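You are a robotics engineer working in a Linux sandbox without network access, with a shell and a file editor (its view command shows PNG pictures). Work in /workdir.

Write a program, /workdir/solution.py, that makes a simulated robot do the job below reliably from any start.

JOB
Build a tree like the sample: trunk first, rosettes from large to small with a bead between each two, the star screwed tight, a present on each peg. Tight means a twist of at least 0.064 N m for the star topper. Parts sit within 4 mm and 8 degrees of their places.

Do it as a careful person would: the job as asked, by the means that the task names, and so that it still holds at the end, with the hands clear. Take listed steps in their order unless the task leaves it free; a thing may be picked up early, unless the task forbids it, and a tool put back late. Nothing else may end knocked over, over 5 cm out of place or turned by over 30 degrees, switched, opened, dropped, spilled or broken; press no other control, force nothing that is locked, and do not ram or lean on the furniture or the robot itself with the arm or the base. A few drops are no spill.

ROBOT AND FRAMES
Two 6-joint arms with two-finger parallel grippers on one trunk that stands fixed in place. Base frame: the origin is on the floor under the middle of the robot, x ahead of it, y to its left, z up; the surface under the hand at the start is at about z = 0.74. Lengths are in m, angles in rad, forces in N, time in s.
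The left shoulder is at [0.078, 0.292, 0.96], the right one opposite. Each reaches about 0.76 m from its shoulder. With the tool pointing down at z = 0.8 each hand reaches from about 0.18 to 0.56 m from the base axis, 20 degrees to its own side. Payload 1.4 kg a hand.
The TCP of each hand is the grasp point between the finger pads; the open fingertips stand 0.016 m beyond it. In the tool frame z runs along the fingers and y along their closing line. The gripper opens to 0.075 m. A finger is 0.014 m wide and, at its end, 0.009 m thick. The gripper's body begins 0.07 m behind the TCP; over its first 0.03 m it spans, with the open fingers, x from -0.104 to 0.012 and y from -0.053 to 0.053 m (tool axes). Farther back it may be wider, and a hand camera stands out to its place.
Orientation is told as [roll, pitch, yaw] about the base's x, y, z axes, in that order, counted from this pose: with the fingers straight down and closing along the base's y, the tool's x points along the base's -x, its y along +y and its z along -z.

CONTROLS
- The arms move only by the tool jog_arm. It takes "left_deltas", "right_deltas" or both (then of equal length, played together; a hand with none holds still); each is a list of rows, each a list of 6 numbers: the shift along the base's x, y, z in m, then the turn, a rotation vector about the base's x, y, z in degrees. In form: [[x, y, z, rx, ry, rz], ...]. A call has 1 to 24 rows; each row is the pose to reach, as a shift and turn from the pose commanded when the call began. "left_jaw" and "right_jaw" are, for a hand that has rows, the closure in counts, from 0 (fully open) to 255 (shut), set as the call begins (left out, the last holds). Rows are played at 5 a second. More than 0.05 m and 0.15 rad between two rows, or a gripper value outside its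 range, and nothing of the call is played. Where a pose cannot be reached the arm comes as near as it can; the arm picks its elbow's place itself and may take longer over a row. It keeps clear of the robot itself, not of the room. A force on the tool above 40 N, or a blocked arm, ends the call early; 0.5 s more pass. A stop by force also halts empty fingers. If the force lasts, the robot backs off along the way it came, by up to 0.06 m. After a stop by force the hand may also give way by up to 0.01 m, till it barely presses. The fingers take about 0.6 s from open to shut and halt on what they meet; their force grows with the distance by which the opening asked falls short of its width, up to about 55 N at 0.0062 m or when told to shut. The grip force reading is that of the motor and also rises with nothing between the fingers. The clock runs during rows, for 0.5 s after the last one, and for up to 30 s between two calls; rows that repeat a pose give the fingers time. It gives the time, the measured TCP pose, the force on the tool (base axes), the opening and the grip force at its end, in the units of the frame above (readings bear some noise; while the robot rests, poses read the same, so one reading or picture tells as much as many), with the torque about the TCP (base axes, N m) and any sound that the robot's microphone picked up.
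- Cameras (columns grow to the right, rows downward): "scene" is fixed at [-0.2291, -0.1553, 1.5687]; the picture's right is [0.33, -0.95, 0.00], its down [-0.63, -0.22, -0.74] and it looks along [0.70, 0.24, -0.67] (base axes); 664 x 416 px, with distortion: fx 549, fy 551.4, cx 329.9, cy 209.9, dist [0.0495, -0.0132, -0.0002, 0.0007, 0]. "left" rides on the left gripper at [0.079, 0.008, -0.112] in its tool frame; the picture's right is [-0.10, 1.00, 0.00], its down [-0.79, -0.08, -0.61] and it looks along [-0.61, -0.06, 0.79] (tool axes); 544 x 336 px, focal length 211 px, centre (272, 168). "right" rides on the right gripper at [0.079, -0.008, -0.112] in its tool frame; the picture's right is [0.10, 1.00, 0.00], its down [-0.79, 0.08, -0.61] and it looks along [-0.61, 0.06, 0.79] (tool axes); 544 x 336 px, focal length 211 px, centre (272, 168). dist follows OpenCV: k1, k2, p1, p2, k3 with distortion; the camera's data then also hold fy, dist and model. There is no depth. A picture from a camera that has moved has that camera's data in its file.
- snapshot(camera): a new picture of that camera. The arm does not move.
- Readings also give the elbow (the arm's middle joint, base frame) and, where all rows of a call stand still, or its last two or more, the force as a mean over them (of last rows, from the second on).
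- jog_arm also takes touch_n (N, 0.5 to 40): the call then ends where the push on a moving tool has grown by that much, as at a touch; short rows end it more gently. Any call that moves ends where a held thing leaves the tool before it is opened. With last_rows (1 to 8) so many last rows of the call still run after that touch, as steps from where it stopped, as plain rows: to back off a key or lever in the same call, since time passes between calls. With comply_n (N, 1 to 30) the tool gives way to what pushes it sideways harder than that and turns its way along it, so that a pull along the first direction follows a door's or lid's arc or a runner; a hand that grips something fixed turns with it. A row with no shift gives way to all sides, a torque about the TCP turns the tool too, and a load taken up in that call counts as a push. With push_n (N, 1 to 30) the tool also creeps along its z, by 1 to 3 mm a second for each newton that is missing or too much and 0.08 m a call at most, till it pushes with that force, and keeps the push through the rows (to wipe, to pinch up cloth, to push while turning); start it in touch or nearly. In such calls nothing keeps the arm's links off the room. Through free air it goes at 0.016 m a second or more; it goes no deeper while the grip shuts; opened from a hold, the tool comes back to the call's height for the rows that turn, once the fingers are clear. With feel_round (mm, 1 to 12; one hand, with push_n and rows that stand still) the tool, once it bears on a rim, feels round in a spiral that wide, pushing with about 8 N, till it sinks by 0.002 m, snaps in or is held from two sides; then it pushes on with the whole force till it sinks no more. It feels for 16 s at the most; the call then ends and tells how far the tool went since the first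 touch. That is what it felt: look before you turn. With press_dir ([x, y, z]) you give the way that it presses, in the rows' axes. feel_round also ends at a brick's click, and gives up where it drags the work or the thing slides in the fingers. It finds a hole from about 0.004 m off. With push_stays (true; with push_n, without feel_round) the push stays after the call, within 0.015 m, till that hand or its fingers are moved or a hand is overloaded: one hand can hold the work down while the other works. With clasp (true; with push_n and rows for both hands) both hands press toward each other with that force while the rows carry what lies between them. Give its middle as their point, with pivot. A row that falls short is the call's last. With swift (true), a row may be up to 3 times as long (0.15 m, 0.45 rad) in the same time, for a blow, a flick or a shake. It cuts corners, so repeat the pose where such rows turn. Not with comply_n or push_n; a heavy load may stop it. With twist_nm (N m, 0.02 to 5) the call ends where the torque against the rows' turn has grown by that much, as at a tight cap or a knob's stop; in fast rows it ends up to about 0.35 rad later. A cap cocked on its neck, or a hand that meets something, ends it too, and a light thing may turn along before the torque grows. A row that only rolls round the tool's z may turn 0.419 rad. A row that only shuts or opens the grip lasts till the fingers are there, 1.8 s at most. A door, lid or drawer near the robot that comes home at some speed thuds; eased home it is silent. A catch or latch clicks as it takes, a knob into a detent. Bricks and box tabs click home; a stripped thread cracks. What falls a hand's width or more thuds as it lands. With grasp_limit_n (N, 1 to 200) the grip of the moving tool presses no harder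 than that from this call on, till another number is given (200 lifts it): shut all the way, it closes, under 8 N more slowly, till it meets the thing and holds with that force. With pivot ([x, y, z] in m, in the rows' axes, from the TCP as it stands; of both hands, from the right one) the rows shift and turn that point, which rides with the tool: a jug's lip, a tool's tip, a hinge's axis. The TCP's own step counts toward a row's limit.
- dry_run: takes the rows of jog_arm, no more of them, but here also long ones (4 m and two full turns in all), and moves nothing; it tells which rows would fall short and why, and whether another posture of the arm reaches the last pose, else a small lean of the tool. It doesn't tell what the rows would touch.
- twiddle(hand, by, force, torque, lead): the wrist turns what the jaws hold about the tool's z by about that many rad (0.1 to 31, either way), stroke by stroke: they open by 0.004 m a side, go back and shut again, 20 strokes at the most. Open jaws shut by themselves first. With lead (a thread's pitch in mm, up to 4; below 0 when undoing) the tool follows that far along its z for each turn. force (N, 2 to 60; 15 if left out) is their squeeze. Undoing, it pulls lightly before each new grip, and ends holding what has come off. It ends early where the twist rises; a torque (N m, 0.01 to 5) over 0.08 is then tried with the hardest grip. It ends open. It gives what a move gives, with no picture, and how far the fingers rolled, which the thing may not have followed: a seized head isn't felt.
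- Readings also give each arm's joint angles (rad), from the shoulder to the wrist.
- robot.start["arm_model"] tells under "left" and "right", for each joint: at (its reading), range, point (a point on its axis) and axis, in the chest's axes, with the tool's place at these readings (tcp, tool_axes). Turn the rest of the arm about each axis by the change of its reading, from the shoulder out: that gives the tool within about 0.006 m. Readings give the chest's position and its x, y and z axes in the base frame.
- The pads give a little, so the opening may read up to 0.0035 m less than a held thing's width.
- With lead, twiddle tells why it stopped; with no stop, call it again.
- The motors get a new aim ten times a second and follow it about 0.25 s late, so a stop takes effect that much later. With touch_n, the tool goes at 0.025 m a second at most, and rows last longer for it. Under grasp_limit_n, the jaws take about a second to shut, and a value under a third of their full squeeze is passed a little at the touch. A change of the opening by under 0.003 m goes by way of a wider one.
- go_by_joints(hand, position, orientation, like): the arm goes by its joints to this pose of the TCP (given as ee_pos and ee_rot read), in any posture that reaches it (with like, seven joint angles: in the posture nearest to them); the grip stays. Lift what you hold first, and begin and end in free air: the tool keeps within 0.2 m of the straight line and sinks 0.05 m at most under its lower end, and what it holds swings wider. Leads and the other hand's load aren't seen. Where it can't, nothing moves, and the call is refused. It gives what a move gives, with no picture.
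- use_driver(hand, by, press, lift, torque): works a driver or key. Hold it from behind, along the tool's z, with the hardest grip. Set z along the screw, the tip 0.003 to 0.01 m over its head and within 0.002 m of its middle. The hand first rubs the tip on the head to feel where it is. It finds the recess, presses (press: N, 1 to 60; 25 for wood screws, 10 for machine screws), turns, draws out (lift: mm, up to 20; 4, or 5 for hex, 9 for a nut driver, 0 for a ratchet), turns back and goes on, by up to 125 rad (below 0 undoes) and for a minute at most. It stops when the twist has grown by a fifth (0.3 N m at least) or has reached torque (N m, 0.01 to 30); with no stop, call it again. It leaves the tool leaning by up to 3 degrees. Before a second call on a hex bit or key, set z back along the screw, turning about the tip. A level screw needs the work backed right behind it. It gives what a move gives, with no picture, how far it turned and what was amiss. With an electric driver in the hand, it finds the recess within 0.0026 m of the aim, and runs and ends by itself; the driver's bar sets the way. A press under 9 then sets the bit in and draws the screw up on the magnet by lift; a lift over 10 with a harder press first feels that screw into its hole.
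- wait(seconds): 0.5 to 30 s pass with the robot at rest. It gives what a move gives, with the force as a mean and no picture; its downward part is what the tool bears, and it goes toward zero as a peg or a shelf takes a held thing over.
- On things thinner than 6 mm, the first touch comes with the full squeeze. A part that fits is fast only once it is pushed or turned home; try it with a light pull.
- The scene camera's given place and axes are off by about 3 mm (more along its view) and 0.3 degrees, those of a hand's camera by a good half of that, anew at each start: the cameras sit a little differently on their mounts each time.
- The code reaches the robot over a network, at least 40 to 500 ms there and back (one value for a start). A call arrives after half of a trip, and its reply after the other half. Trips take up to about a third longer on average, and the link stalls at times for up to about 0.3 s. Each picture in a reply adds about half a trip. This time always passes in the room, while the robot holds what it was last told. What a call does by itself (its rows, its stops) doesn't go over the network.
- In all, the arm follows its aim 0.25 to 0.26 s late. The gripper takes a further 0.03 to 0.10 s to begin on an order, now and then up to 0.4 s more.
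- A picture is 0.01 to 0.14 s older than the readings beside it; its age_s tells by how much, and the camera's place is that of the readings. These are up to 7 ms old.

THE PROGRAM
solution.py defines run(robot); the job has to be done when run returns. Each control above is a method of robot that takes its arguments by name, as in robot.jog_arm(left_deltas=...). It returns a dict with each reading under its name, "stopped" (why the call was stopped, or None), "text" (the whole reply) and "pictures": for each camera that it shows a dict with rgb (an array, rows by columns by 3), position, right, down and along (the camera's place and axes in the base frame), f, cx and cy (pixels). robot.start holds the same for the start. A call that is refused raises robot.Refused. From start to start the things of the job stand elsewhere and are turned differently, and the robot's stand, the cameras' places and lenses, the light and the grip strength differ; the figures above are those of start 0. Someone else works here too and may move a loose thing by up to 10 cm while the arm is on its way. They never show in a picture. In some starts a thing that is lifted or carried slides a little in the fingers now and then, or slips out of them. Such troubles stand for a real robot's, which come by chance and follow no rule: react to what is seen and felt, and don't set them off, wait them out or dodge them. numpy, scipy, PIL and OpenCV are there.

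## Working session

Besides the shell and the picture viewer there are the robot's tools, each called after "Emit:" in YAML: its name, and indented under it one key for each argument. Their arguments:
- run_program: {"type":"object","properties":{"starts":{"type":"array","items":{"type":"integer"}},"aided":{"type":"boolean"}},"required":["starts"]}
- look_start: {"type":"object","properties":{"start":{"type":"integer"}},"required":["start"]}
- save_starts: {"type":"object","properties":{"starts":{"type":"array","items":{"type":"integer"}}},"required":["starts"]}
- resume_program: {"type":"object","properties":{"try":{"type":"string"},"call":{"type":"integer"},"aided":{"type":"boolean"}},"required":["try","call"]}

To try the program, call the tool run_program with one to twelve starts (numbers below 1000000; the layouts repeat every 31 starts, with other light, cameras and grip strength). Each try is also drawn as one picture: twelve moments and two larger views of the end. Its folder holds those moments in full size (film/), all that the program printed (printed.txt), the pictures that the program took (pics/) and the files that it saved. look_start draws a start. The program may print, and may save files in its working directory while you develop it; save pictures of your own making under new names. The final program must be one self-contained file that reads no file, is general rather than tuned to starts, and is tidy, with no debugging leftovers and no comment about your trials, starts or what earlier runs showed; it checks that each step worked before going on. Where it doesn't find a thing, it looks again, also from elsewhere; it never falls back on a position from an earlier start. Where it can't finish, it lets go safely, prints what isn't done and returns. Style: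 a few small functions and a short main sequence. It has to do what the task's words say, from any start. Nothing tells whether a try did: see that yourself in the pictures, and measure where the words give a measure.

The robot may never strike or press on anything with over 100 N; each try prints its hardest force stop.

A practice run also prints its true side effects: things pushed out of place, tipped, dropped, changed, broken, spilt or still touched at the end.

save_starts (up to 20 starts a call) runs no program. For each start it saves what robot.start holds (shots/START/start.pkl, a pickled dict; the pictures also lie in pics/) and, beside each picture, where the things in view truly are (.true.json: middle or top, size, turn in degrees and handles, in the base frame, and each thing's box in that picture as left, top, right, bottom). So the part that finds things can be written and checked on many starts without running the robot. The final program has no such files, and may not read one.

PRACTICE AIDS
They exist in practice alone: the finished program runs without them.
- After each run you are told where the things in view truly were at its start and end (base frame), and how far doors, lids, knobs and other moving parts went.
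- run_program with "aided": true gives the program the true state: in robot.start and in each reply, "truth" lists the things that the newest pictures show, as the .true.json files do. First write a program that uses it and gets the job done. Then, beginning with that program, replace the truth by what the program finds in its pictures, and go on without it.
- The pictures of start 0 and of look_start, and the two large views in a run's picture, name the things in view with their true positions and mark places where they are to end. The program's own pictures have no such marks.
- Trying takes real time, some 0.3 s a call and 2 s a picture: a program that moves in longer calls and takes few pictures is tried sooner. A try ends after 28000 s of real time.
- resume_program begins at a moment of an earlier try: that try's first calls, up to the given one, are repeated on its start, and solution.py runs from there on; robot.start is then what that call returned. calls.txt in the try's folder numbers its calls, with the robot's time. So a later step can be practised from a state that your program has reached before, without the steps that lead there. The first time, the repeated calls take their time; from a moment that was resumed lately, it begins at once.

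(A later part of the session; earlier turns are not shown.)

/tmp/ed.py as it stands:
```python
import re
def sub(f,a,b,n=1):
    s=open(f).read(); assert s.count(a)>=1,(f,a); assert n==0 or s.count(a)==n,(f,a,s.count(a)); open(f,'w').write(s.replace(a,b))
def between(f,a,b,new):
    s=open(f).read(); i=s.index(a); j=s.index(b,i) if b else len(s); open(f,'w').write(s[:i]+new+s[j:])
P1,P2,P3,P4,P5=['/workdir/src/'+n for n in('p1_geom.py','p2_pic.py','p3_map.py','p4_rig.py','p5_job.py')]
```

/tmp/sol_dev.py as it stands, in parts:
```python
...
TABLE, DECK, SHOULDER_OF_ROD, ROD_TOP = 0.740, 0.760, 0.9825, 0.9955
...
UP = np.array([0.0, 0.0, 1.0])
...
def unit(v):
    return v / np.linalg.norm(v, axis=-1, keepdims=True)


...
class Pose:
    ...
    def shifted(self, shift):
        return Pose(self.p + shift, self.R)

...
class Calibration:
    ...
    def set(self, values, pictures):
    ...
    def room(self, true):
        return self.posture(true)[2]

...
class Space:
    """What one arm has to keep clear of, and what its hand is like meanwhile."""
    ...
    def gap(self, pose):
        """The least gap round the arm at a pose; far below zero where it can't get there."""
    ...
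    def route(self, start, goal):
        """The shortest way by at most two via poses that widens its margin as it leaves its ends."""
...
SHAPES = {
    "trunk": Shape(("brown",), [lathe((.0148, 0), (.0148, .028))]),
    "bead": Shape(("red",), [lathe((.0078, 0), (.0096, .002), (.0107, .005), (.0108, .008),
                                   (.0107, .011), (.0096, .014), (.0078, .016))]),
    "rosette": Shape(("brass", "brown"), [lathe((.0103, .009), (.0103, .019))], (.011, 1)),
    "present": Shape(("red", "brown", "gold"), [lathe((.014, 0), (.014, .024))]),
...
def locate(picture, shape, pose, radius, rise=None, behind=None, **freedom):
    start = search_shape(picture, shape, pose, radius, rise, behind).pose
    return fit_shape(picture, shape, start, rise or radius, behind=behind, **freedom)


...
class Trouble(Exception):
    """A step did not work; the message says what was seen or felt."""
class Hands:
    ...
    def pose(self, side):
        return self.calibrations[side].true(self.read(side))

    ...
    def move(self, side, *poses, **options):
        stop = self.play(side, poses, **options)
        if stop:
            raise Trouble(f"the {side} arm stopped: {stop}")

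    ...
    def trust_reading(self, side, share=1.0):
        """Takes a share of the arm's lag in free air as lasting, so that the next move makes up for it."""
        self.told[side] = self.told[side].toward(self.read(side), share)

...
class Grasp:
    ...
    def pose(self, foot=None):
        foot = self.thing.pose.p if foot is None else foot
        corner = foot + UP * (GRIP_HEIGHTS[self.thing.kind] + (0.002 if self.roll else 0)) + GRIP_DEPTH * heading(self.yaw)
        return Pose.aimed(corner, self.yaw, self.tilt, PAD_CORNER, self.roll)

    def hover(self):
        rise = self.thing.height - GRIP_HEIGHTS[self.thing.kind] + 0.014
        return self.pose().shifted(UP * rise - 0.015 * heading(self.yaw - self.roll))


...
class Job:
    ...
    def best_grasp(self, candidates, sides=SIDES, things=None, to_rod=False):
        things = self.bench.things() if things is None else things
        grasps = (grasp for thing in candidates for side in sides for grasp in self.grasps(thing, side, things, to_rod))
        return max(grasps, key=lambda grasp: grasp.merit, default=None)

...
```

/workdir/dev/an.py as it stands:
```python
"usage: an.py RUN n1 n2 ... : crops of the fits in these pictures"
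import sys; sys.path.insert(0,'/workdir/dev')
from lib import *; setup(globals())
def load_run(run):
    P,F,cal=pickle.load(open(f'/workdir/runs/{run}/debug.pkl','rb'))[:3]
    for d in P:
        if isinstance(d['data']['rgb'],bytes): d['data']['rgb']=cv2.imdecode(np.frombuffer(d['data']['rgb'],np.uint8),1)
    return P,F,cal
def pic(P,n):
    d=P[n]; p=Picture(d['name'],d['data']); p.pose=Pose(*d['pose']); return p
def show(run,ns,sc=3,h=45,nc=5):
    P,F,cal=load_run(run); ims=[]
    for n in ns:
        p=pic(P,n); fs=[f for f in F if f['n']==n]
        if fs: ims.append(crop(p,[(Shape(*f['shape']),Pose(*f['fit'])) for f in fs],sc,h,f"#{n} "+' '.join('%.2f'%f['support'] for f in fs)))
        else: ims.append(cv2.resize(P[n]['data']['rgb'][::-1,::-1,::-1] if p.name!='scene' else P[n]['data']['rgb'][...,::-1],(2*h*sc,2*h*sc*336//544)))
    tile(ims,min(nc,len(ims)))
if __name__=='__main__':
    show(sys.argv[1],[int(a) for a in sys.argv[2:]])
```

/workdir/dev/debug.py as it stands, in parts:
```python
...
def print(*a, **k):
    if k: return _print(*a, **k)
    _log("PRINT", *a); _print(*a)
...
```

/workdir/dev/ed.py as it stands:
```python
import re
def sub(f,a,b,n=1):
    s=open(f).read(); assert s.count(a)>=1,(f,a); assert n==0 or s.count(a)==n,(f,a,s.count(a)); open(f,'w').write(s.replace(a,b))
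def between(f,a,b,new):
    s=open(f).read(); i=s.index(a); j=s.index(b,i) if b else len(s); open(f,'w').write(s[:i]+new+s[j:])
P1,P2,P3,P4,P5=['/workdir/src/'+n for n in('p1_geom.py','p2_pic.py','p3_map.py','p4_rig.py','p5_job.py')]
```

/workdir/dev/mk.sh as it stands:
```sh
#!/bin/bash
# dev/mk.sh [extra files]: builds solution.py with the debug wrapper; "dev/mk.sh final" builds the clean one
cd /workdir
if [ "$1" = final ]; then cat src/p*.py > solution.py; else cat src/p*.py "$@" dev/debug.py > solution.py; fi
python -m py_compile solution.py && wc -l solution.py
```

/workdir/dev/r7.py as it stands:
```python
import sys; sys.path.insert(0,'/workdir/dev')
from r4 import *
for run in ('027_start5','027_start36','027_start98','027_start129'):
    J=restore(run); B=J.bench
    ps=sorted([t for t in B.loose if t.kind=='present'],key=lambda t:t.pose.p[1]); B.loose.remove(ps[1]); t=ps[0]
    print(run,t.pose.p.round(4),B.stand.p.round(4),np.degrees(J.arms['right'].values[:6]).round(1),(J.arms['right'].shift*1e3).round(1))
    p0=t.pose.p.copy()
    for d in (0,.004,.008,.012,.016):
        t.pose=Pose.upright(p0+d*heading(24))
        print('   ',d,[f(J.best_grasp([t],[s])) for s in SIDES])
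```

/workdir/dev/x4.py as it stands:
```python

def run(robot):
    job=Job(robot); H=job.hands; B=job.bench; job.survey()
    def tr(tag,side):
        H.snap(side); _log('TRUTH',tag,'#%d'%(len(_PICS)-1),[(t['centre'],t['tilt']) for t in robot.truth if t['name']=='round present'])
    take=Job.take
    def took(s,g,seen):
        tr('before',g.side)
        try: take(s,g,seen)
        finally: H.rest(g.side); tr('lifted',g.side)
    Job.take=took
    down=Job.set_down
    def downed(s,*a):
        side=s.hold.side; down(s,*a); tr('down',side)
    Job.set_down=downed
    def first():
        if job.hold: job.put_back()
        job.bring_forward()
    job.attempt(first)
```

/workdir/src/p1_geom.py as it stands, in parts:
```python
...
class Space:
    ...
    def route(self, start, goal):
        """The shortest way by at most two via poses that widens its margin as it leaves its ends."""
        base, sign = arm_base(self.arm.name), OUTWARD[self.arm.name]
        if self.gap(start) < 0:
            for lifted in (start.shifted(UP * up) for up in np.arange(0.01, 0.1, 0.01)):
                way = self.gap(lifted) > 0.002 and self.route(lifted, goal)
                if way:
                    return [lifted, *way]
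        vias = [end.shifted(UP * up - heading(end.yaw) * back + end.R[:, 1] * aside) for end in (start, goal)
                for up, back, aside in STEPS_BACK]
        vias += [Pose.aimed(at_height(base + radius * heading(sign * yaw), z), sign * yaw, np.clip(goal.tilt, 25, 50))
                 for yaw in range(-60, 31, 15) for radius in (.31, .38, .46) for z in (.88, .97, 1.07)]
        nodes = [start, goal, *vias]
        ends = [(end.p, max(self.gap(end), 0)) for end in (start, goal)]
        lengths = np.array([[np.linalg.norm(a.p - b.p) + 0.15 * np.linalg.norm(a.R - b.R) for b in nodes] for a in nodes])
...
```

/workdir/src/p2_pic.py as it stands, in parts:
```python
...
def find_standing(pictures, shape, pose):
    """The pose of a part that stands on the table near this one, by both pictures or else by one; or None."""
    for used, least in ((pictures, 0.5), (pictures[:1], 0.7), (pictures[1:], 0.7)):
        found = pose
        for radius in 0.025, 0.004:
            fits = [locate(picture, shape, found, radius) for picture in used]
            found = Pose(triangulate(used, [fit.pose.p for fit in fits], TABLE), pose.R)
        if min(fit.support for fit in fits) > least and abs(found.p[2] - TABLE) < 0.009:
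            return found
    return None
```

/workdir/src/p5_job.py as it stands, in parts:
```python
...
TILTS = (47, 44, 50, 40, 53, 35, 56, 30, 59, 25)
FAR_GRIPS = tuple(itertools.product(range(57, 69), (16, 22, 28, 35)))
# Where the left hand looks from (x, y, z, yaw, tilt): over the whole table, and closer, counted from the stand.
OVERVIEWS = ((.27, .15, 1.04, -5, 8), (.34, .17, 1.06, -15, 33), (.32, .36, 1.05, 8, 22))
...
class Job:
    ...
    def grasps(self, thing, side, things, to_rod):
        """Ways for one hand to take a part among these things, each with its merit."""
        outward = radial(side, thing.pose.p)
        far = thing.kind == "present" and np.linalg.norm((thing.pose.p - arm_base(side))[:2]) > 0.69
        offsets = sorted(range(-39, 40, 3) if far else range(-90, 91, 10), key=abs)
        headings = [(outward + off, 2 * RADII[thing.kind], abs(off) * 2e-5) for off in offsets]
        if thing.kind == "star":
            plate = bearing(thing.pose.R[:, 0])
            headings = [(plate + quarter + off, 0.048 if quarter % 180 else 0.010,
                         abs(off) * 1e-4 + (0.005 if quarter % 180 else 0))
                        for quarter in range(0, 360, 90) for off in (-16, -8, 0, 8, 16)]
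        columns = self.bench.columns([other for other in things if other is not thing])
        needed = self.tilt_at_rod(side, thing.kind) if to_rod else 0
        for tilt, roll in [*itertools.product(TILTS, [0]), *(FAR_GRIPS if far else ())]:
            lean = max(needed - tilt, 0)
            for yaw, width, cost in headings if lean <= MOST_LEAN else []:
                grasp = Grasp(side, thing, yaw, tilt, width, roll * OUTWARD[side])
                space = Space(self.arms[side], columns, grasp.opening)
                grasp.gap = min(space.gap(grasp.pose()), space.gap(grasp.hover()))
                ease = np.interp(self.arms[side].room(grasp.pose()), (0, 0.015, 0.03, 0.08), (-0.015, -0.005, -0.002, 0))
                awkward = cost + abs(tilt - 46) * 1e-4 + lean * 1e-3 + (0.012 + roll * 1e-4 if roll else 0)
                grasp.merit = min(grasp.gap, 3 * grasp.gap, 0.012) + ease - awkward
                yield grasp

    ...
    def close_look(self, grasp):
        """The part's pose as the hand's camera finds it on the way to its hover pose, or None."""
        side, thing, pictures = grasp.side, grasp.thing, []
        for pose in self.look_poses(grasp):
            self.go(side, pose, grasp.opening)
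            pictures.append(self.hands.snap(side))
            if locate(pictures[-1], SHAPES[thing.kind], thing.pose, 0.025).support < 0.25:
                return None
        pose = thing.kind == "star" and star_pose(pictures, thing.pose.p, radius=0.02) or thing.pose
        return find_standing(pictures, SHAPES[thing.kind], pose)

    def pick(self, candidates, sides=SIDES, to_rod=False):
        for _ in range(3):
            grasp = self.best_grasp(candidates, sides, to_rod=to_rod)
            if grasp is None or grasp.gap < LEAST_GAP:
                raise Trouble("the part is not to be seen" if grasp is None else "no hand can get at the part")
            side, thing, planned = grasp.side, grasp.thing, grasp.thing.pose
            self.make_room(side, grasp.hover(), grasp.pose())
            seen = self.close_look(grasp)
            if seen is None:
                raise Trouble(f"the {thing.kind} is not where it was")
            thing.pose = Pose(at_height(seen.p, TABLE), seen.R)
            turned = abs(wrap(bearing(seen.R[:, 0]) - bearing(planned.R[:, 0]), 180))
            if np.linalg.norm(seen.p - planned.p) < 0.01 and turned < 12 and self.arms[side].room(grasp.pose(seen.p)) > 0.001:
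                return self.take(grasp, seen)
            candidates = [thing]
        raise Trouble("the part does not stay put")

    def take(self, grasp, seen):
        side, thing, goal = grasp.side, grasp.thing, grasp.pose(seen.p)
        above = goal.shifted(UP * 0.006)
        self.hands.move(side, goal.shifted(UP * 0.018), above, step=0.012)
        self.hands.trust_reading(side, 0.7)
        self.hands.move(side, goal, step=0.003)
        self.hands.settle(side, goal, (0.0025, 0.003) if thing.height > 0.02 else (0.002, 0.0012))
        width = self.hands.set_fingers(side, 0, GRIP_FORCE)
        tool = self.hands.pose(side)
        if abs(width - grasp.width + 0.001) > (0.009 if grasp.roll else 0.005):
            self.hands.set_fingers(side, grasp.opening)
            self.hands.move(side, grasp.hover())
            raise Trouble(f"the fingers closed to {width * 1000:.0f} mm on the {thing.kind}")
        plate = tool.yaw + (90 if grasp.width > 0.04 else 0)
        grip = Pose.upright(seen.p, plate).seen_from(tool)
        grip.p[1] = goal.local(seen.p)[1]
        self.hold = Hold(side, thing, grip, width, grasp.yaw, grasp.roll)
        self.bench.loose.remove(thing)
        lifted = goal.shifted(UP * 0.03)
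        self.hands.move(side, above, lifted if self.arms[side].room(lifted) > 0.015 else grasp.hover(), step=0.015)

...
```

```bash
cd /workdir; cp dev/ed.py /tmp/ed.py; cat > /tmp/e1.py <<'EOF'
import sys; sys.path.insert(0,'/tmp')
from ed import *
sub(P1,'''            for lifted in (start.shifted(UP * up) for up in np.arange(0.01, 0.1, 0.01)):
                way = self.gap(lifted) > 0.002 and self.route(lifted, goal)
''','''            for aside, up in itertools.product((0, -.02, .02, -.04, .04), np.arange(0.01, 0.1, 0.01)):
                lifted = start.shifted(UP * up + start.R[:, 1] * aside)
                way = self.gap(lifted) > 0.002 and self.route(lifted, goal)
''')
sub(P5,'''                space = Space(self.arms[side], columns, grasp.opening)
                grasp.gap =''','''                space = Space(self.arms[side], columns + [0, 0, 0.01 if roll else 0, 0], grasp.opening)
                grasp.gap =''')
sub(P5,'''        for _ in range(3):
            grasp = self.best_grasp(candidates, sides, to_rod=to_rod)''','''        for leeway in (0.01, 0.015, 0.025):
            grasp = self.best_grasp(candidates, sides, to_rod=to_rod)''')
sub(P5,'''            if np.linalg.norm(seen.p - planned.p) < 0.01 and turned < 12 and self.arms[side].room(grasp.pose(seen.p)) > 0.001:
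''','''            reachable = self.arms[side].room(grasp.pose(seen.p)) > 0.001
            if np.linalg.norm(seen.p - planned.p) < leeway and turned < 12 and reachable:
''')
sub(P5,'''        self.hands.trust_reading(side, 0.7)
        self.hands.move(side, goal, step=0.003)
''','''        if np.linalg.norm(self.hands.pose(side).p - above.p) > 0.018:
            self.hands.move(side, grasp.hover())
            raise Trouble(f"the hand meets something on its way down to the {thing.kind}")
        self.hands.trust_reading(side, 0.7)
        self.hands.move(side, goal, step=0.003)
''')
EOF
python /tmp/e1.py; dev/mk.sh; OMP_NUM_THREADS=1 python dev/r7.py
cat > dev/r8.py <<'EOF'
import sys; sys.path.insert(0,'/workdir/dev')
from an import *
for run in sys.argv[1:]:
    P,F,cal=load_run(run); seen=set()
    for f in F:
        if f['shape'][0]==SHAPES['present'].colours and f['n'] not in seen and abs(f['start'][0][2]-TABLE)<1e-4 and P[f['n']]['name']!='scene':
            seen.add(f['n']); p=pic(P,f['n']); st=Pose(*f['start'])
            a=locate(p,SHAPES['present'],st,.025); b=locate(p,SHAPES['present'],st,.025,depth=.006)
            v=unit(st.p-p.pose.p)
            print(run,f['n'],p.name,'dist %.0f'%(np.linalg.norm(st.p-p.pose.p)*1e3),'%.2f -> %.2f'%(a.support,b.support),'depth %.1f'%((b.pose.p-st.p)@v*1e3),'z %.1f -> %.1f'%((a.pose.p[2]-TABLE)*1e3,(b.pose.p[2]-TABLE)*1e3))
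            if len(seen)>9: break
EOF
OMP_NUM_THREADS=1 python dev/r8.py 027_start5 027_start36 027_start98 027_start129 019_start59 020_start47 018_start37
```

```text
1661 solution.py
027_start5 [ 0.721 -0.006  0.74 ] [0.609  0.0114 0.9955] [-0.2  0.3  0.1 -0.2  2.3 -0.8] [-3.3 -5.7  1.5]
    0 ['l-30/61/22 g-6 r-8', 'r+21/63/-22 g-4 r11']
    0.004 ['l-30/62/22 g-4 r-8', 'r+18/63/-22 g-4 r10']
    0.008 ['l-24/59/28 g-3 r-8', 'r+12/64/-22 g-7 r11']
    0.012 ['l-24/60/28 g-2 r-8', 'r+9/65/-28 g-7 r11']
    0.016 ['l-24/62/28 g-0 r-6', 'r+9/66/-35 g-9 r11']
027_start36 [ 0.725 -0.005  0.74 ] [0.613  0.0117 0.9955] [-0.1  0.1  0.1 -0.3  2.5 -1. ] [ 0.1 -9.4  1.9]
    0 ['l-27/63/22 g-10 r-3', 'r+18/63/-22 g-5 r10']
    0.004 ['l-27/64/22 g-7 r-3', 'r+12/63/-22 g-6 r9']
    0.008 ['l-24/62/28 g-7 r-4', 'r+21/66/-28 g-8 r8']
    0.012 ['l-24/63/28 g-5 r-5', 'r+9/66/-28 g-8 r9']
    0.016 ['l-24/64/28 g-3 r-5', 'r+9/67/-35 g-10 r9']
027_start98 [ 0.724 -0.007  0.74 ] [0.6121 0.0098 0.9955] [-0.1  0.5 -0.  -0.4  2.2 -0.7] [-0.8 -7.3  1.9]
    0 ['l-33/64/22 g-7 r-9', 'r+21/63/-22 g-4 r9']
    0.004 ['l-30/63/22 g-5 r-9', 'r+12/62/-22 g-5 r8']
    0.008 ['l-27/63/22 g-4 r-8', 'r+12/64/-22 g-7 r9']
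    0.012 ['l-24/61/28 g-2 r-9', 'r+9/65/-28 g-7 r9']
    0.016 ['l-24/62/28 g-0 r-9', 'r+9/66/-35 g-9 r9']
027_start129 [ 0.723 -0.005  0.74 ] [0.6115 0.0115 0.9955] [-0.1 -0.   0.1 -0.1  2.2 -0.7] [ 2.1 -4.9 -0.1]
    0 ['l-30/60/22 g-6 r-12', 'r+15/61/-16 g-2 r6']
    0.004 ['l-30/61/22 g-3 r-12', 'r+18/62/-22 g-3 r5']
    0.008 ['l-30/62/22 g-1 r-12', 'r+12/63/-22 g-4 r6']
    0.012 ['l-24/59/28 g0 r-12', 'r+12/63/-28 g-5 r4']
    0.016 ['l-24/61/28 g1 r-10', 'r+12/65/-28 g-5 r5']
027_start5 7 left dist 206 0.82 -> 0.87 depth 4.8 z 4.7 -> 2.2
027_start5 8 left dist 170 0.57 -> 0.84 depth 7.0 z 4.4 -> 1.6
027_start5 13 right dist 167 0.53 -> 0.89 depth 6.4 z 3.1 -> 0.1
027_start5 14 right dist 166 0.34 -> 0.61 depth 8.6 z 1.9 -> -0.8
027_start5 15 left dist 171 0.33 -> 0.88 depth 10.9 z 6.1 -> 2.6
027_start5 16 left dist 167 0.36 -> 0.89 depth 13.6 z 4.5 -> 2.3
027_start5 17 right dist 168 0.33 -> 0.89 depth 8.0 z 2.6 -> -0.2
027_start5 18 right dist 166 0.47 -> 0.80 depth 9.5 z 2.5 -> -0.5
027_start5 26 right dist 167 0.50 -> 0.89 depth 6.6 z 3.2 -> 0.2
027_start5 27 right dist 166 0.36 -> 0.68 depth 8.9 z 2.1 -> -0.7
027_start36 7 left dist 210 0.84 -> 0.83 depth 0.8 z 3.3 -> 2.9
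027_start36 8 left dist 176 0.82 -> 0.82 depth 1.9 z 3.3 -> 2.5
027_start36 13 left dist 173 0.55 -> 0.88 depth 5.9 z 5.3 -> 2.5
027_start36 14 left dist 173 0.61 -> 0.85 depth 5.7 z 4.3 -> 2.4
027_start36 15 right dist 168 0.35 -> 0.89 depth 9.0 z 4.6 -> 2.3
027_start36 16 right dist 167 0.28 -> 0.67 depth 10.0 z 2.2 -> 2.0
027_start36 17 left dist 172 0.31 -> 0.88 depth 7.5 z 4.5 -> 2.7
027_start36 18 left dist 171 0.57 -> 0.80 depth 7.1 z 4.8 -> 2.6
027_start36 26 right dist 170 0.82 -> 0.90 depth 3.5 z 3.8 -> 2.2
027_start36 27 right dist 168 0.48 -> 0.57 depth 5.1 z 2.7 -> 1.4
027_start98 7 left dist 212 0.78 -> 0.87 depth 5.3 z 4.7 -> 2.1
027_start98 8 left dist 174 0.39 -> 0.80 depth 7.7 z 3.4 -> 1.9
027_start98 13 right dist 171 0.57 -> 0.88 depth 6.3 z 1.4 -> -1.3
027_start98 14 right dist 173 0.37 -> 0.55 depth 8.4 z -0.5 -> -2.1
027_start129 7 left dist 208 0.63 -> 0.85 depth 8.6 z 5.0 -> 0.6
027_start129 8 left dist 174 0.46 -> 0.86 depth 10.8 z 4.0 -> -0.1
027_start129 9 left dist 224 0.85 -> 0.85 depth -1.1 z 0.1 -> 0.6
027_start129 10 left dist 173 0.88 -> 0.89 depth 1.4 z 0.7 -> 0.1
027_start129 15 right dist 166 0.36 -> 0.89 depth 8.3 z 3.1 -> 0.7
027_start129 16 right dist 164 0.47 -> 0.82 depth 10.0 z 3.2 -> 0.1
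027_start129 17 left dist 172 0.26 -> 0.86 depth 14.4 z 4.8 -> 1.0
027_start129 18 left dist 171 0.29 -> 0.50 depth 16.6 z 1.0 -> -1.7
027_start129 19 right dist 168 0.34 -> 0.89 depth 8.7 z 3.7 -> 0.6
027_start129 20 right dist 165 0.46 -> 0.86 depth 9.9 z 3.7 -> 0.4
019_start59 7 right dist 215 0.95 -> 0.94 depth -0.6 z 1.3 -> 1.7
019_start59 8 right dist 180 0.52 -> 0.52 depth -0.9 z 8.2 -> 8.5
019_start59 16 right dist 218 0.95 -> 0.95 depth -0.8 z 1.1 -> 1.7
019_start59 17 right dist 181 0.47 -> 0.46 depth -0.4 z 7.8 -> 7.9
019_start59 25 right dist 217 0.95 -> 0.95 depth -1.2 z 1.1 -> 2.0
019_start59 26 right dist 181 0.42 -> 0.42 depth 0.1 z 7.2 -> 7.1
019_start59 34 right dist 217 0.94 -> 0.92 depth -0.5 z 1.1 -> 1.4
019_start59 35 right dist 177 0.49 -> 0.48 depth -1.3 z 8.0 -> 8.5
019_start59 43 right dist 215 0.94 -> 0.94 depth -0.5 z 1.1 -> 1.4
019_start59 44 right dist 180 0.39 -> 0.35 depth 1.3 z 7.3 -> 6.1
018_start37 7 right dist 177 0.57 -> 0.87 depth 5.6 z 3.1 -> -0.2
018_start37 8 right dist 171 0.75 -> 0.89 depth 5.2 z 2.2 -> -0.1
```

```bash
cd /workdir; cat > /tmp/e1.py <<'EOF'
import sys; sys.path.insert(0,'/tmp')
from ed import *
sub(P5,'''                space = Space(self.arms[side], columns + [0, 0, 0.01 if roll else 0, 0], grasp.opening)
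''','''                space = Space(self.arms[side], columns + FAR_MARGINS if roll else columns, grasp.opening)
''')
sub(P5,'''FAR_GRIPS = tuple(itertools.product(range(57, 69), (16, 22, 28, 35)))
''','''# Tilts and rolls at the limit of the reach, where the hand needs more room beside things than above them.
FAR_GRIPS, FAR_MARGINS = tuple(itertools.product(range(57, 69), (16, 22, 28, 35))), (0, 0, 0.01, -0.004)
''')
sub(P5,'''            candidates = [thing]
        raise''','''            candidates, sides = [thing], [side]
        raise''')
sub(P5,'''locate(pictures[-1], SHAPES[thing.kind], thing.pose, 0.025).support < 0.25''','''locate(pictures[-1], SHAPES[thing.kind], thing.pose, 0.025, depth=0.006).support < 0.25''')
sub(P2,'''fits = [locate(picture, shape, found, radius) for picture in used]''','''fits = [locate(picture, shape, found, radius, depth=0.006) for picture in used]''')
EOF
python /tmp/e1.py; dev/mk.sh; OMP_NUM_THREADS=1 python dev/r7.py
```

```text
1662 solution.py
027_start5 [ 0.721 -0.006  0.74 ] [0.609  0.0114 0.9955] [-0.2  0.3  0.1 -0.2  2.3 -0.8] [-3.3 -5.7  1.5]
    0 ['l-21/58/22 g-7 r-6', 'r+21/63/-22 g-4 r11']
    0.004 ['l-30/62/22 g-4 r-8', 'r+18/63/-22 g-4 r10']
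    0.008 ['l-18/58/28 g-3 r-7', 'r+12/64/-22 g-7 r11']
    0.012 ['l-24/60/28 g-0 r-8', 'r+9/65/-28 g-7 r11']
    0.016 ['l-24/62/28 g-0 r-6', 'r+9/66/-35 g-9 r11']
027_start36 [ 0.725 -0.005  0.74 ] [0.613  0.0117 0.9955] [-0.1  0.1  0.1 -0.3  2.5 -1. ] [ 0.1 -9.4  1.9]
    0 ['l-15/58/22 g-9 r-5', 'r+18/63/-22 g-5 r10']
    0.004 ['l-27/64/22 g-7 r-3', 'r+12/63/-22 g-6 r9']
    0.008 ['l-15/59/28 g-6 r-6', 'r+21/66/-28 g-8 r8']
    0.012 ['l-24/63/28 g-5 r-5', 'r+9/66/-28 g-8 r9']
    0.016 ['l-24/64/28 g-3 r-5', 'r+9/67/-35 g-10 r9']
027_start98 [ 0.724 -0.007  0.74 ] [0.6121 0.0098 0.9955] [-0.1  0.5 -0.  -0.4  2.2 -0.7] [-0.8 -7.3  1.9]
    0 ['l-21/58/22 g-7 r-9', 'r+21/63/-22 g-4 r9']
    0.004 ['l-30/63/22 g-5 r-9', 'r+12/62/-22 g-5 r8']
    0.008 ['l-18/58/28 g-3 r-10', 'r+12/64/-22 g-7 r9']
    0.012 ['l-24/61/28 g-2 r-9', 'r+9/65/-28 g-7 r9']
    0.016 ['l-24/62/28 g-0 r-9', 'r+9/66/-35 g-9 r9']
027_start129 [ 0.723 -0.005  0.74 ] [0.6115 0.0115 0.9955] [-0.1 -0.   0.1 -0.1  2.2 -0.7] [ 2.1 -4.9 -0.1]
    0 ['l-24/57/22 g-4 r-13', 'r+15/61/-16 g-2 r6']
    0.004 ['l-30/61/22 g-3 r-12', 'r+18/62/-22 g-3 r5']
    0.008 ['l-30/62/22 g-1 r-12', 'r+12/63/-22 g-4 r6']
    0.012 ['l-24/59/28 g0 r-12', 'r+12/63/-28 g-5 r4']
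    0.016 ['l-24/60/28 g2 r-12', 'r+12/65/-28 g-5 r5']
```

```bash
cd /workdir; cat > /tmp/e1.py <<'EOF'
import sys; sys.path.insert(0,'/tmp')
from ed import *
sub(P5,'''# Tilts and rolls at the limit of the reach, where the hand needs more room beside things than above them.
FAR_GRIPS, FAR_MARGINS = tuple(itertools.product(range(57, 69), (16, 22, 28, 35))), (0, 0, 0.01, -0.004)
''','''# Tilts and rolls at the limit of the reach, where the hand needs more room beside things than above them.
FAR_GRIPS, FAR_MARGINS = tuple(itertools.product(range(57, 69), (16, 22, 28, 35))), (0, 0, 0.005, -0.003)
''')
EOF
python /tmp/e1.py; dev/mk.sh; OMP_NUM_THREADS=1 python dev/r7.py; dev/mk.sh dev/x4.py
```

```text
1662 solution.py
027_start5 [ 0.721 -0.006  0.74 ] [0.609  0.0114 0.9955] [-0.2  0.3  0.1 -0.2  2.3 -0.8] [-3.3 -5.7  1.5]
    0 ['l-30/61/22 g-1 r-8', 'r+15/61/-22 g-1 r11']
    0.004 ['l-24/58/28 g-1 r-8', 'r+12/62/-22 g-1 r10']
    0.008 ['l-24/61/28 g0 r-3', 'r+9/63/-28 g-3 r11']
    0.012 ['l-24/61/28 g3 r-6', 'r+9/65/-28 g-5 r11']
    0.016 ['l-18/62/35 g0 r1', 'r+9/66/-35 g-4 r11']
027_start36 [ 0.725 -0.005  0.74 ] [0.613  0.0117 0.9955] [-0.1  0.1  0.1 -0.3  2.5 -1. ] [ 0.1 -9.4  1.9]
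    0 ['l-27/63/22 g-5 r-3', 'r+15/62/-22 g-2 r9']
    0.004 ['l-24/61/28 g-4 r-4', 'r+9/63/-22 g-4 r9']
    0.008 ['l-24/62/28 g-2 r-4', 'r+9/64/-28 g-4 r9']
    0.012 ['l-24/63/28 g-0 r-5', 'r+9/65/-35 g-6 r9']
    0.016 ['l-18/62/35 g-0 r-2', 'r+9/67/-35 g-5 r9']
027_start98 [ 0.724 -0.007  0.74 ] [0.6121 0.0098 0.9955] [-0.1  0.5 -0.  -0.4  2.2 -0.7] [-0.8 -7.3  1.9]
    0 ['l-30/62/22 g-3 r-9', 'r+15/61/-22 g-1 r8']
    0.004 ['l-18/57/28 g-1 r-10', 'r+12/62/-22 g-1 r8']
    0.008 ['l-24/61/28 g-0 r-6', 'r+9/63/-28 g-3 r8']
    0.012 ['l-24/61/28 g3 r-9', 'r+9/65/-28 g-5 r9']
    0.016 ['l-18/61/35 g1 r-4', 'r+9/66/-35 g-4 r9']
027_start129 [ 0.723 -0.005  0.74 ] [0.6115 0.0115 0.9955] [-0.1 -0.   0.1 -0.1  2.2 -0.7] [ 2.1 -4.9 -0.1]
    0 ['l-30/60/22 g-1 r-12', 'r+18/61/-22 g0 r7']
    0.004 ['l-30/61/22 g1 r-12', 'r+12/61/-22 g1 r5']
    0.008 ['l-24/60/28 g1 r-7', 'r+21/63/-28 g-0 r4']
    0.012 ['l-24/60/28 g4 r-10', 'r+12/63/-28 g-0 r4']
    0.016 ['l-24/61/28 g5 r-10', 'r+9/64/-35 g-3 r5']
1681 solution.py
```

Emit:
run_program:
  starts: [5,36,98,129]
  aided: true

```text
start 5: the program ran to its end; ended at 175 s after 70 calls; force stops 0; side effects: none; picture: runs/028_start5/film.png
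truly, at the start (base frame, m): tree stand middle [0.612, 0.012, 0.868], turned -86.0 degrees; tree trunk middle [0.499, -0.105, 0.754], turned -95.0 degrees; paper rosette middle [0.706, 0.245, 0.749], turned -105.0 degrees; spacer bead middle [0.482, 0.154, 0.748], turned 16.0 degrees; paper rosette middle [0.723, -0.218, 0.749], turned -67.0 degrees; spacer bead middle [0.486, 0.084, 0.748], turned -90.0 degrees; paper rosette middle [0.521, 0.372, 0.749], turned -147.0 degrees; spacer bead middle [0.505, -0.04, 0.748], turned -180.0 degrees; paper rosette middle [0.561, -0.317, 0.749], turned -113.0 degrees; spacer bead middle [0.466, 0.036, 0.748], turned -102.0 degrees; paper rosette middle [0.5, 0.245, 0.749], turned -89.0 degrees; spacer bead middle [0.432, -0.052, 0.748], turned -86.0 degrees; paper rosette middle [0.474, -0.186, 0.749], turned -112.0 degrees; round present middle [0.722, 0.055, 0.755], turned -88.0 degrees; round present middle [0.729, -0.005, 0.755], turned -100.0 degrees; star topper middle [0.447, -0.359, 0.774], turned 51.0 degrees
truly, at the end (base frame, m): tree stand middle [0.612, 0.012, 0.868], turned -86.0 degrees; tree trunk middle [0.499, -0.105, 0.754], turned -95.0 degrees; paper rosette middle [0.706, 0.245, 0.749], turned -105.0 degrees; spacer bead middle [0.482, 0.154, 0.748], turned 16.0 degrees; paper rosette middle [0.723, -0.218, 0.749], turned -67.0 degrees; spacer bead middle [0.486, 0.084, 0.748], turned -90.0 degrees; paper rosette middle [0.521, 0.372, 0.749], turned -147.0 degrees; spacer bead middle [0.505, -0.04, 0.748], turned -180.0 degrees; paper rosette middle [0.561, -0.317, 0.749], turned -113.0 degrees; paper rosette middle [0.5, 0.245, 0.749], turned -89.0 degrees; spacer bead middle [0.432, -0.052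, 0.748], turned -86.0 degrees; paper rosette middle [0.474, -0.186, 0.749], turned -112.0 degrees; round present middle [0.586, -0.18, 0.755], turned -91.0 degrees; round present middle [0.591, 0.184, 0.755], turned -92.0 degrees; star topper middle [0.447, -0.359, 0.774], turned 51.0 degrees; sample tree middle [0.962, -0.039, 0.897], turned -118.0 degrees

start 36: the program ran to its end; ended at 197 s after 88 calls; force stops 0; side effects: none; picture: runs/028_start36/film.png
truly, at the start (base frame, m): tree stand middle [0.612, 0.012, 0.868], turned -86.0 degrees; tree trunk middle [0.499, -0.105, 0.754], turned -95.0 degrees; paper rosette middle [0.706, 0.245, 0.749], turned -105.0 degrees; spacer bead middle [0.482, 0.154, 0.748], turned 16.0 degrees; paper rosette middle [0.723, -0.218, 0.749], turned -67.0 degrees; spacer bead middle [0.486, 0.084, 0.748], turned -90.0 degrees; paper rosette middle [0.521, 0.372, 0.749], turned -147.0 degrees; spacer bead middle [0.505, -0.04, 0.748], turned -180.0 degrees; paper rosette middle [0.561, -0.317, 0.749], turned -113.0 degrees; spacer bead middle [0.466, 0.036, 0.748], turned -102.0 degrees; paper rosette middle [0.5, 0.245, 0.749], turned -89.0 degrees; spacer bead middle [0.432, -0.052, 0.748], turned -86.0 degrees; paper rosette middle [0.474, -0.186, 0.749], turned -112.0 degrees; round present middle [0.722, 0.055, 0.755], turned -88.0 degrees; round present middle [0.729, -0.005, 0.755], turned -100.0 degrees; star topper middle [0.447, -0.359, 0.774], turned 51.0 degrees
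truly, at the end (base frame, m): tree stand middle [0.612, 0.012, 0.868], turned -86.0 degrees; tree trunk middle [0.499, -0.105, 0.754], turned -95.0 degrees; paper rosette middle [0.706, 0.245, 0.749], turned -105.0 degrees; spacer bead middle [0.482, 0.154, 0.748], turned 16.0 degrees; paper rosette middle [0.723, -0.218, 0.749], turned -67.0 degrees; spacer bead middle [0.486, 0.084, 0.748], turned -90.0 degrees; paper rosette middle [0.521, 0.372, 0.749], turned -147.0 degrees; spacer bead middle [0.505, -0.04, 0.748], turned -180.0 degrees; paper rosette middle [0.561, -0.317, 0.749], turned -113.0 degrees; spacer bead middle [0.466, 0.036, 0.748], turned -102.0 degrees; paper rosette middle [0.5, 0.245, 0.749], turned -89.0 degrees; spacer bead middle [0.432, -0.052, 0.748], turned -86.0 degrees; paper rosette middle [0.474, -0.186, 0.749], turned -112.0 degrees; round present middle [0.585, -0.179, 0.755], turned -97.0 degrees; round present middle [0.459, -0.277, 0.755], turned -137.0 degrees; star topper middle [0.447, -0.359, 0.774], turned 51.0 degrees
Trouble: no hand can get at the part.

start 98: the program ran to its end; ended at 162 s after 76 calls; force stops 0; side effects: none; picture: runs/028_start98/film.png
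truly, at the start (base frame, m): tree stand middle [0.612, 0.012, 0.868], turned -86.0 degrees; tree trunk middle [0.499, -0.105, 0.754], turned -95.0 degrees; paper rosette middle [0.706, 0.245, 0.749], turned -105.0 degrees; spacer bead middle [0.482, 0.154, 0.748], turned 16.0 degrees; paper rosette middle [0.723, -0.218, 0.749], turned -67.0 degrees; spacer bead middle [0.486, 0.084, 0.748], turned -90.0 degrees; paper rosette middle [0.521, 0.372, 0.749], turned -147.0 degrees; spacer bead middle [0.505, -0.04, 0.748], turned -180.0 degrees; paper rosette middle [0.561, -0.317, 0.749], turned -113.0 degrees; spacer bead middle [0.466, 0.036, 0.748], turned -102.0 degrees; paper rosette middle [0.5, 0.245, 0.749], turned -89.0 degrees; spacer bead middle [0.432, -0.052, 0.748], turned -86.0 degrees; paper rosette middle [0.474, -0.186, 0.749], turned -112.0 degrees; round present middle [0.722, 0.055, 0.755], turned -88.0 degrees; round present middle [0.729, -0.005, 0.755], turned -100.0 degrees; star topper middle [0.447, -0.359, 0.774], turned 51.0 degrees
truly, at the end (base frame, m): tree stand middle [0.612, 0.012, 0.868], turned -86.0 degrees; tree trunk middle [0.499, -0.105, 0.754], turned -95.0 degrees; paper rosette middle [0.706, 0.245, 0.749], turned -105.0 degrees; spacer bead middle [0.482, 0.154, 0.748], turned 16.0 degrees; paper rosette middle [0.723, -0.218, 0.749], turned -67.0 degrees; spacer bead middle [0.486, 0.084, 0.748], turned -90.0 degrees; paper rosette middle [0.521, 0.372, 0.749], turned -147.0 degrees; spacer bead middle [0.505, -0.04, 0.748], turned -180.0 degrees; paper rosette middle [0.561, -0.317, 0.749], turned -113.0 degrees; paper rosette middle [0.5, 0.245, 0.749], turned -89.0 degrees; spacer bead middle [0.432, -0.052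, 0.748], turned -86.0 degrees; paper rosette middle [0.474, -0.186, 0.749], turned -112.0 degrees; round present middle [0.577, -0.173, 0.755], turned -96.0 degrees; round present middle [0.586, 0.178, 0.755], turned -93.0 degrees; star topper middle [0.447, -0.359, 0.774], turned 51.0 degrees; sample tree middle [0.962, -0.039, 0.897], turned -118.0 degrees

start 129: the program ran to its end; ended at 163 s after 74 calls; force stops 0; side effects: none; picture: runs/028_start129/film.png
truly, at the start (base frame, m): tree stand middle [0.612, 0.012, 0.868], turned -86.0 degrees; tree trunk middle [0.499, -0.105, 0.754], turned -95.0 degrees; paper rosette middle [0.706, 0.245, 0.749], turned -105.0 degrees; spacer bead middle [0.482, 0.154, 0.748], turned 16.0 degrees; paper rosette middle [0.723, -0.218, 0.749], turned -67.0 degrees; spacer bead middle [0.486, 0.084, 0.748], turned -90.0 degrees; paper rosette middle [0.521, 0.372, 0.749], turned -147.0 degrees; spacer bead middle [0.505, -0.04, 0.748], turned -180.0 degrees; paper rosette middle [0.561, -0.317, 0.749], turned -113.0 degrees; spacer bead middle [0.466, 0.036, 0.748], turned -102.0 degrees; paper rosette middle [0.5, 0.245, 0.749], turned -89.0 degrees; spacer bead middle [0.432, -0.052, 0.748], turned -86.0 degrees; paper rosette middle [0.474, -0.186, 0.749], turned -112.0 degrees; round present middle [0.722, 0.055, 0.755], turned -88.0 degrees; round present middle [0.729, -0.005, 0.755], turned -100.0 degrees; star topper middle [0.447, -0.359, 0.774], turned 51.0 degrees
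truly, at the end (base frame, m): tree stand middle [0.612, 0.012, 0.868], turned -86.0 degrees; tree trunk middle [0.499, -0.105, 0.754], turned -95.0 degrees; paper rosette middle [0.706, 0.245, 0.749], turned -105.0 degrees; spacer bead middle [0.482, 0.154, 0.748], turned 16.0 degrees; paper rosette middle [0.723, -0.218, 0.749], turned -67.0 degrees; spacer bead middle [0.486, 0.084, 0.748], turned -90.0 degrees; paper rosette middle [0.521, 0.372, 0.749], turned -147.0 degrees; spacer bead middle [0.505, -0.04, 0.748], turned -180.0 degrees; paper rosette middle [0.561, -0.317, 0.749], turned -113.0 degrees; paper rosette middle [0.5, 0.245, 0.749], turned -89.0 degrees; spacer bead middle [0.432, -0.052, 0.748], turned -86.0 degrees; paper rosette middle [0.474, -0.186, 0.749], turned -112.0 degrees; round present middle [0.585, -0.179, 0.755], turned -96.0 degrees; round present middle [0.587, 0.177, 0.755], turned -96.0 degrees; star topper middle [0.447, -0.359, 0.774], turned 51.0 degrees; sample tree middle [0.962, -0.039, 0.897], turned -118.0 degrees
```

```bash
cd /workdir; dev/mk.sh; rm -rf src_029; cp -r src src_029; cat dev/sum.sh; cat dev/st.py
```

```text
1662 solution.py
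#!/bin/bash
# sum.sh RUN : compact summary of all starts of a run
cd /workdir
for d in runs/$1_start*; do echo "== $d"
grep "sink" $d/log.txt | awk '{n=NF-7; printf "%s%s%d%s ", substr($3,1,2), ($4=="True"?"":"!"), n, ($6>0?"L"$6:"")}'; echo
grep " seat" $d/log.txt | awk '{ if ($6<0.6) printf "seat %s %s %s%s%s | ", substr($3,1,2),$6,$7,$8,$9}'
grep -c "stroke" $d/log.txt | tr '\n' ' '; grep "stroke" $d/log.txt | tail -3 | awk '{printf "%s w%s Tz%s | ", $3,$7,$9}'; echo
grep "CALL" $d/log.txt | grep -v "torque grew" | sed 's/jog_arm stopped://; s/; the commanded.*one//; s/None heard//' | cut -c1-140 | head -6; done
"stand movement and lag per stroke"
import sys,re,glob,ast,numpy as np
for d in sorted(glob.glob(f'/workdir/runs/{sys.argv[1]}_start*')):
    L=open(d+'/log.txt').read().split('\n'); out=[]; p0=None; lags=[]
    for i,l in enumerate(L):
        if 'FOUND STAR' in l: out.append(l.split('STAR')[1].strip())
        if ' stroke ' in l:
            T=ast.literal_eval(l[l.index('[('):]) if '[(' in l else []
            t=[x for x in T if x[0]=='tree']
            lag=ast.literal_eval(re.search(r'lag (\[.*?\])',L[i-3]).group(1)); lags.append(lag)
            if t:
                p=np.r_[np.array(t[0][1][:2])*1e3,t[0][2]]
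                if p0 is None: p0=p; out.append(str(p0))
                elif np.abs(p-last).max()>1.5: out.append('%d:%s'%(len(lags),(p-p0).round().astype(int).tolist()))
                last=p
    if lags: print(d[-7:],len(lags),' '.join(out),'lag',np.median(lags,0))
```

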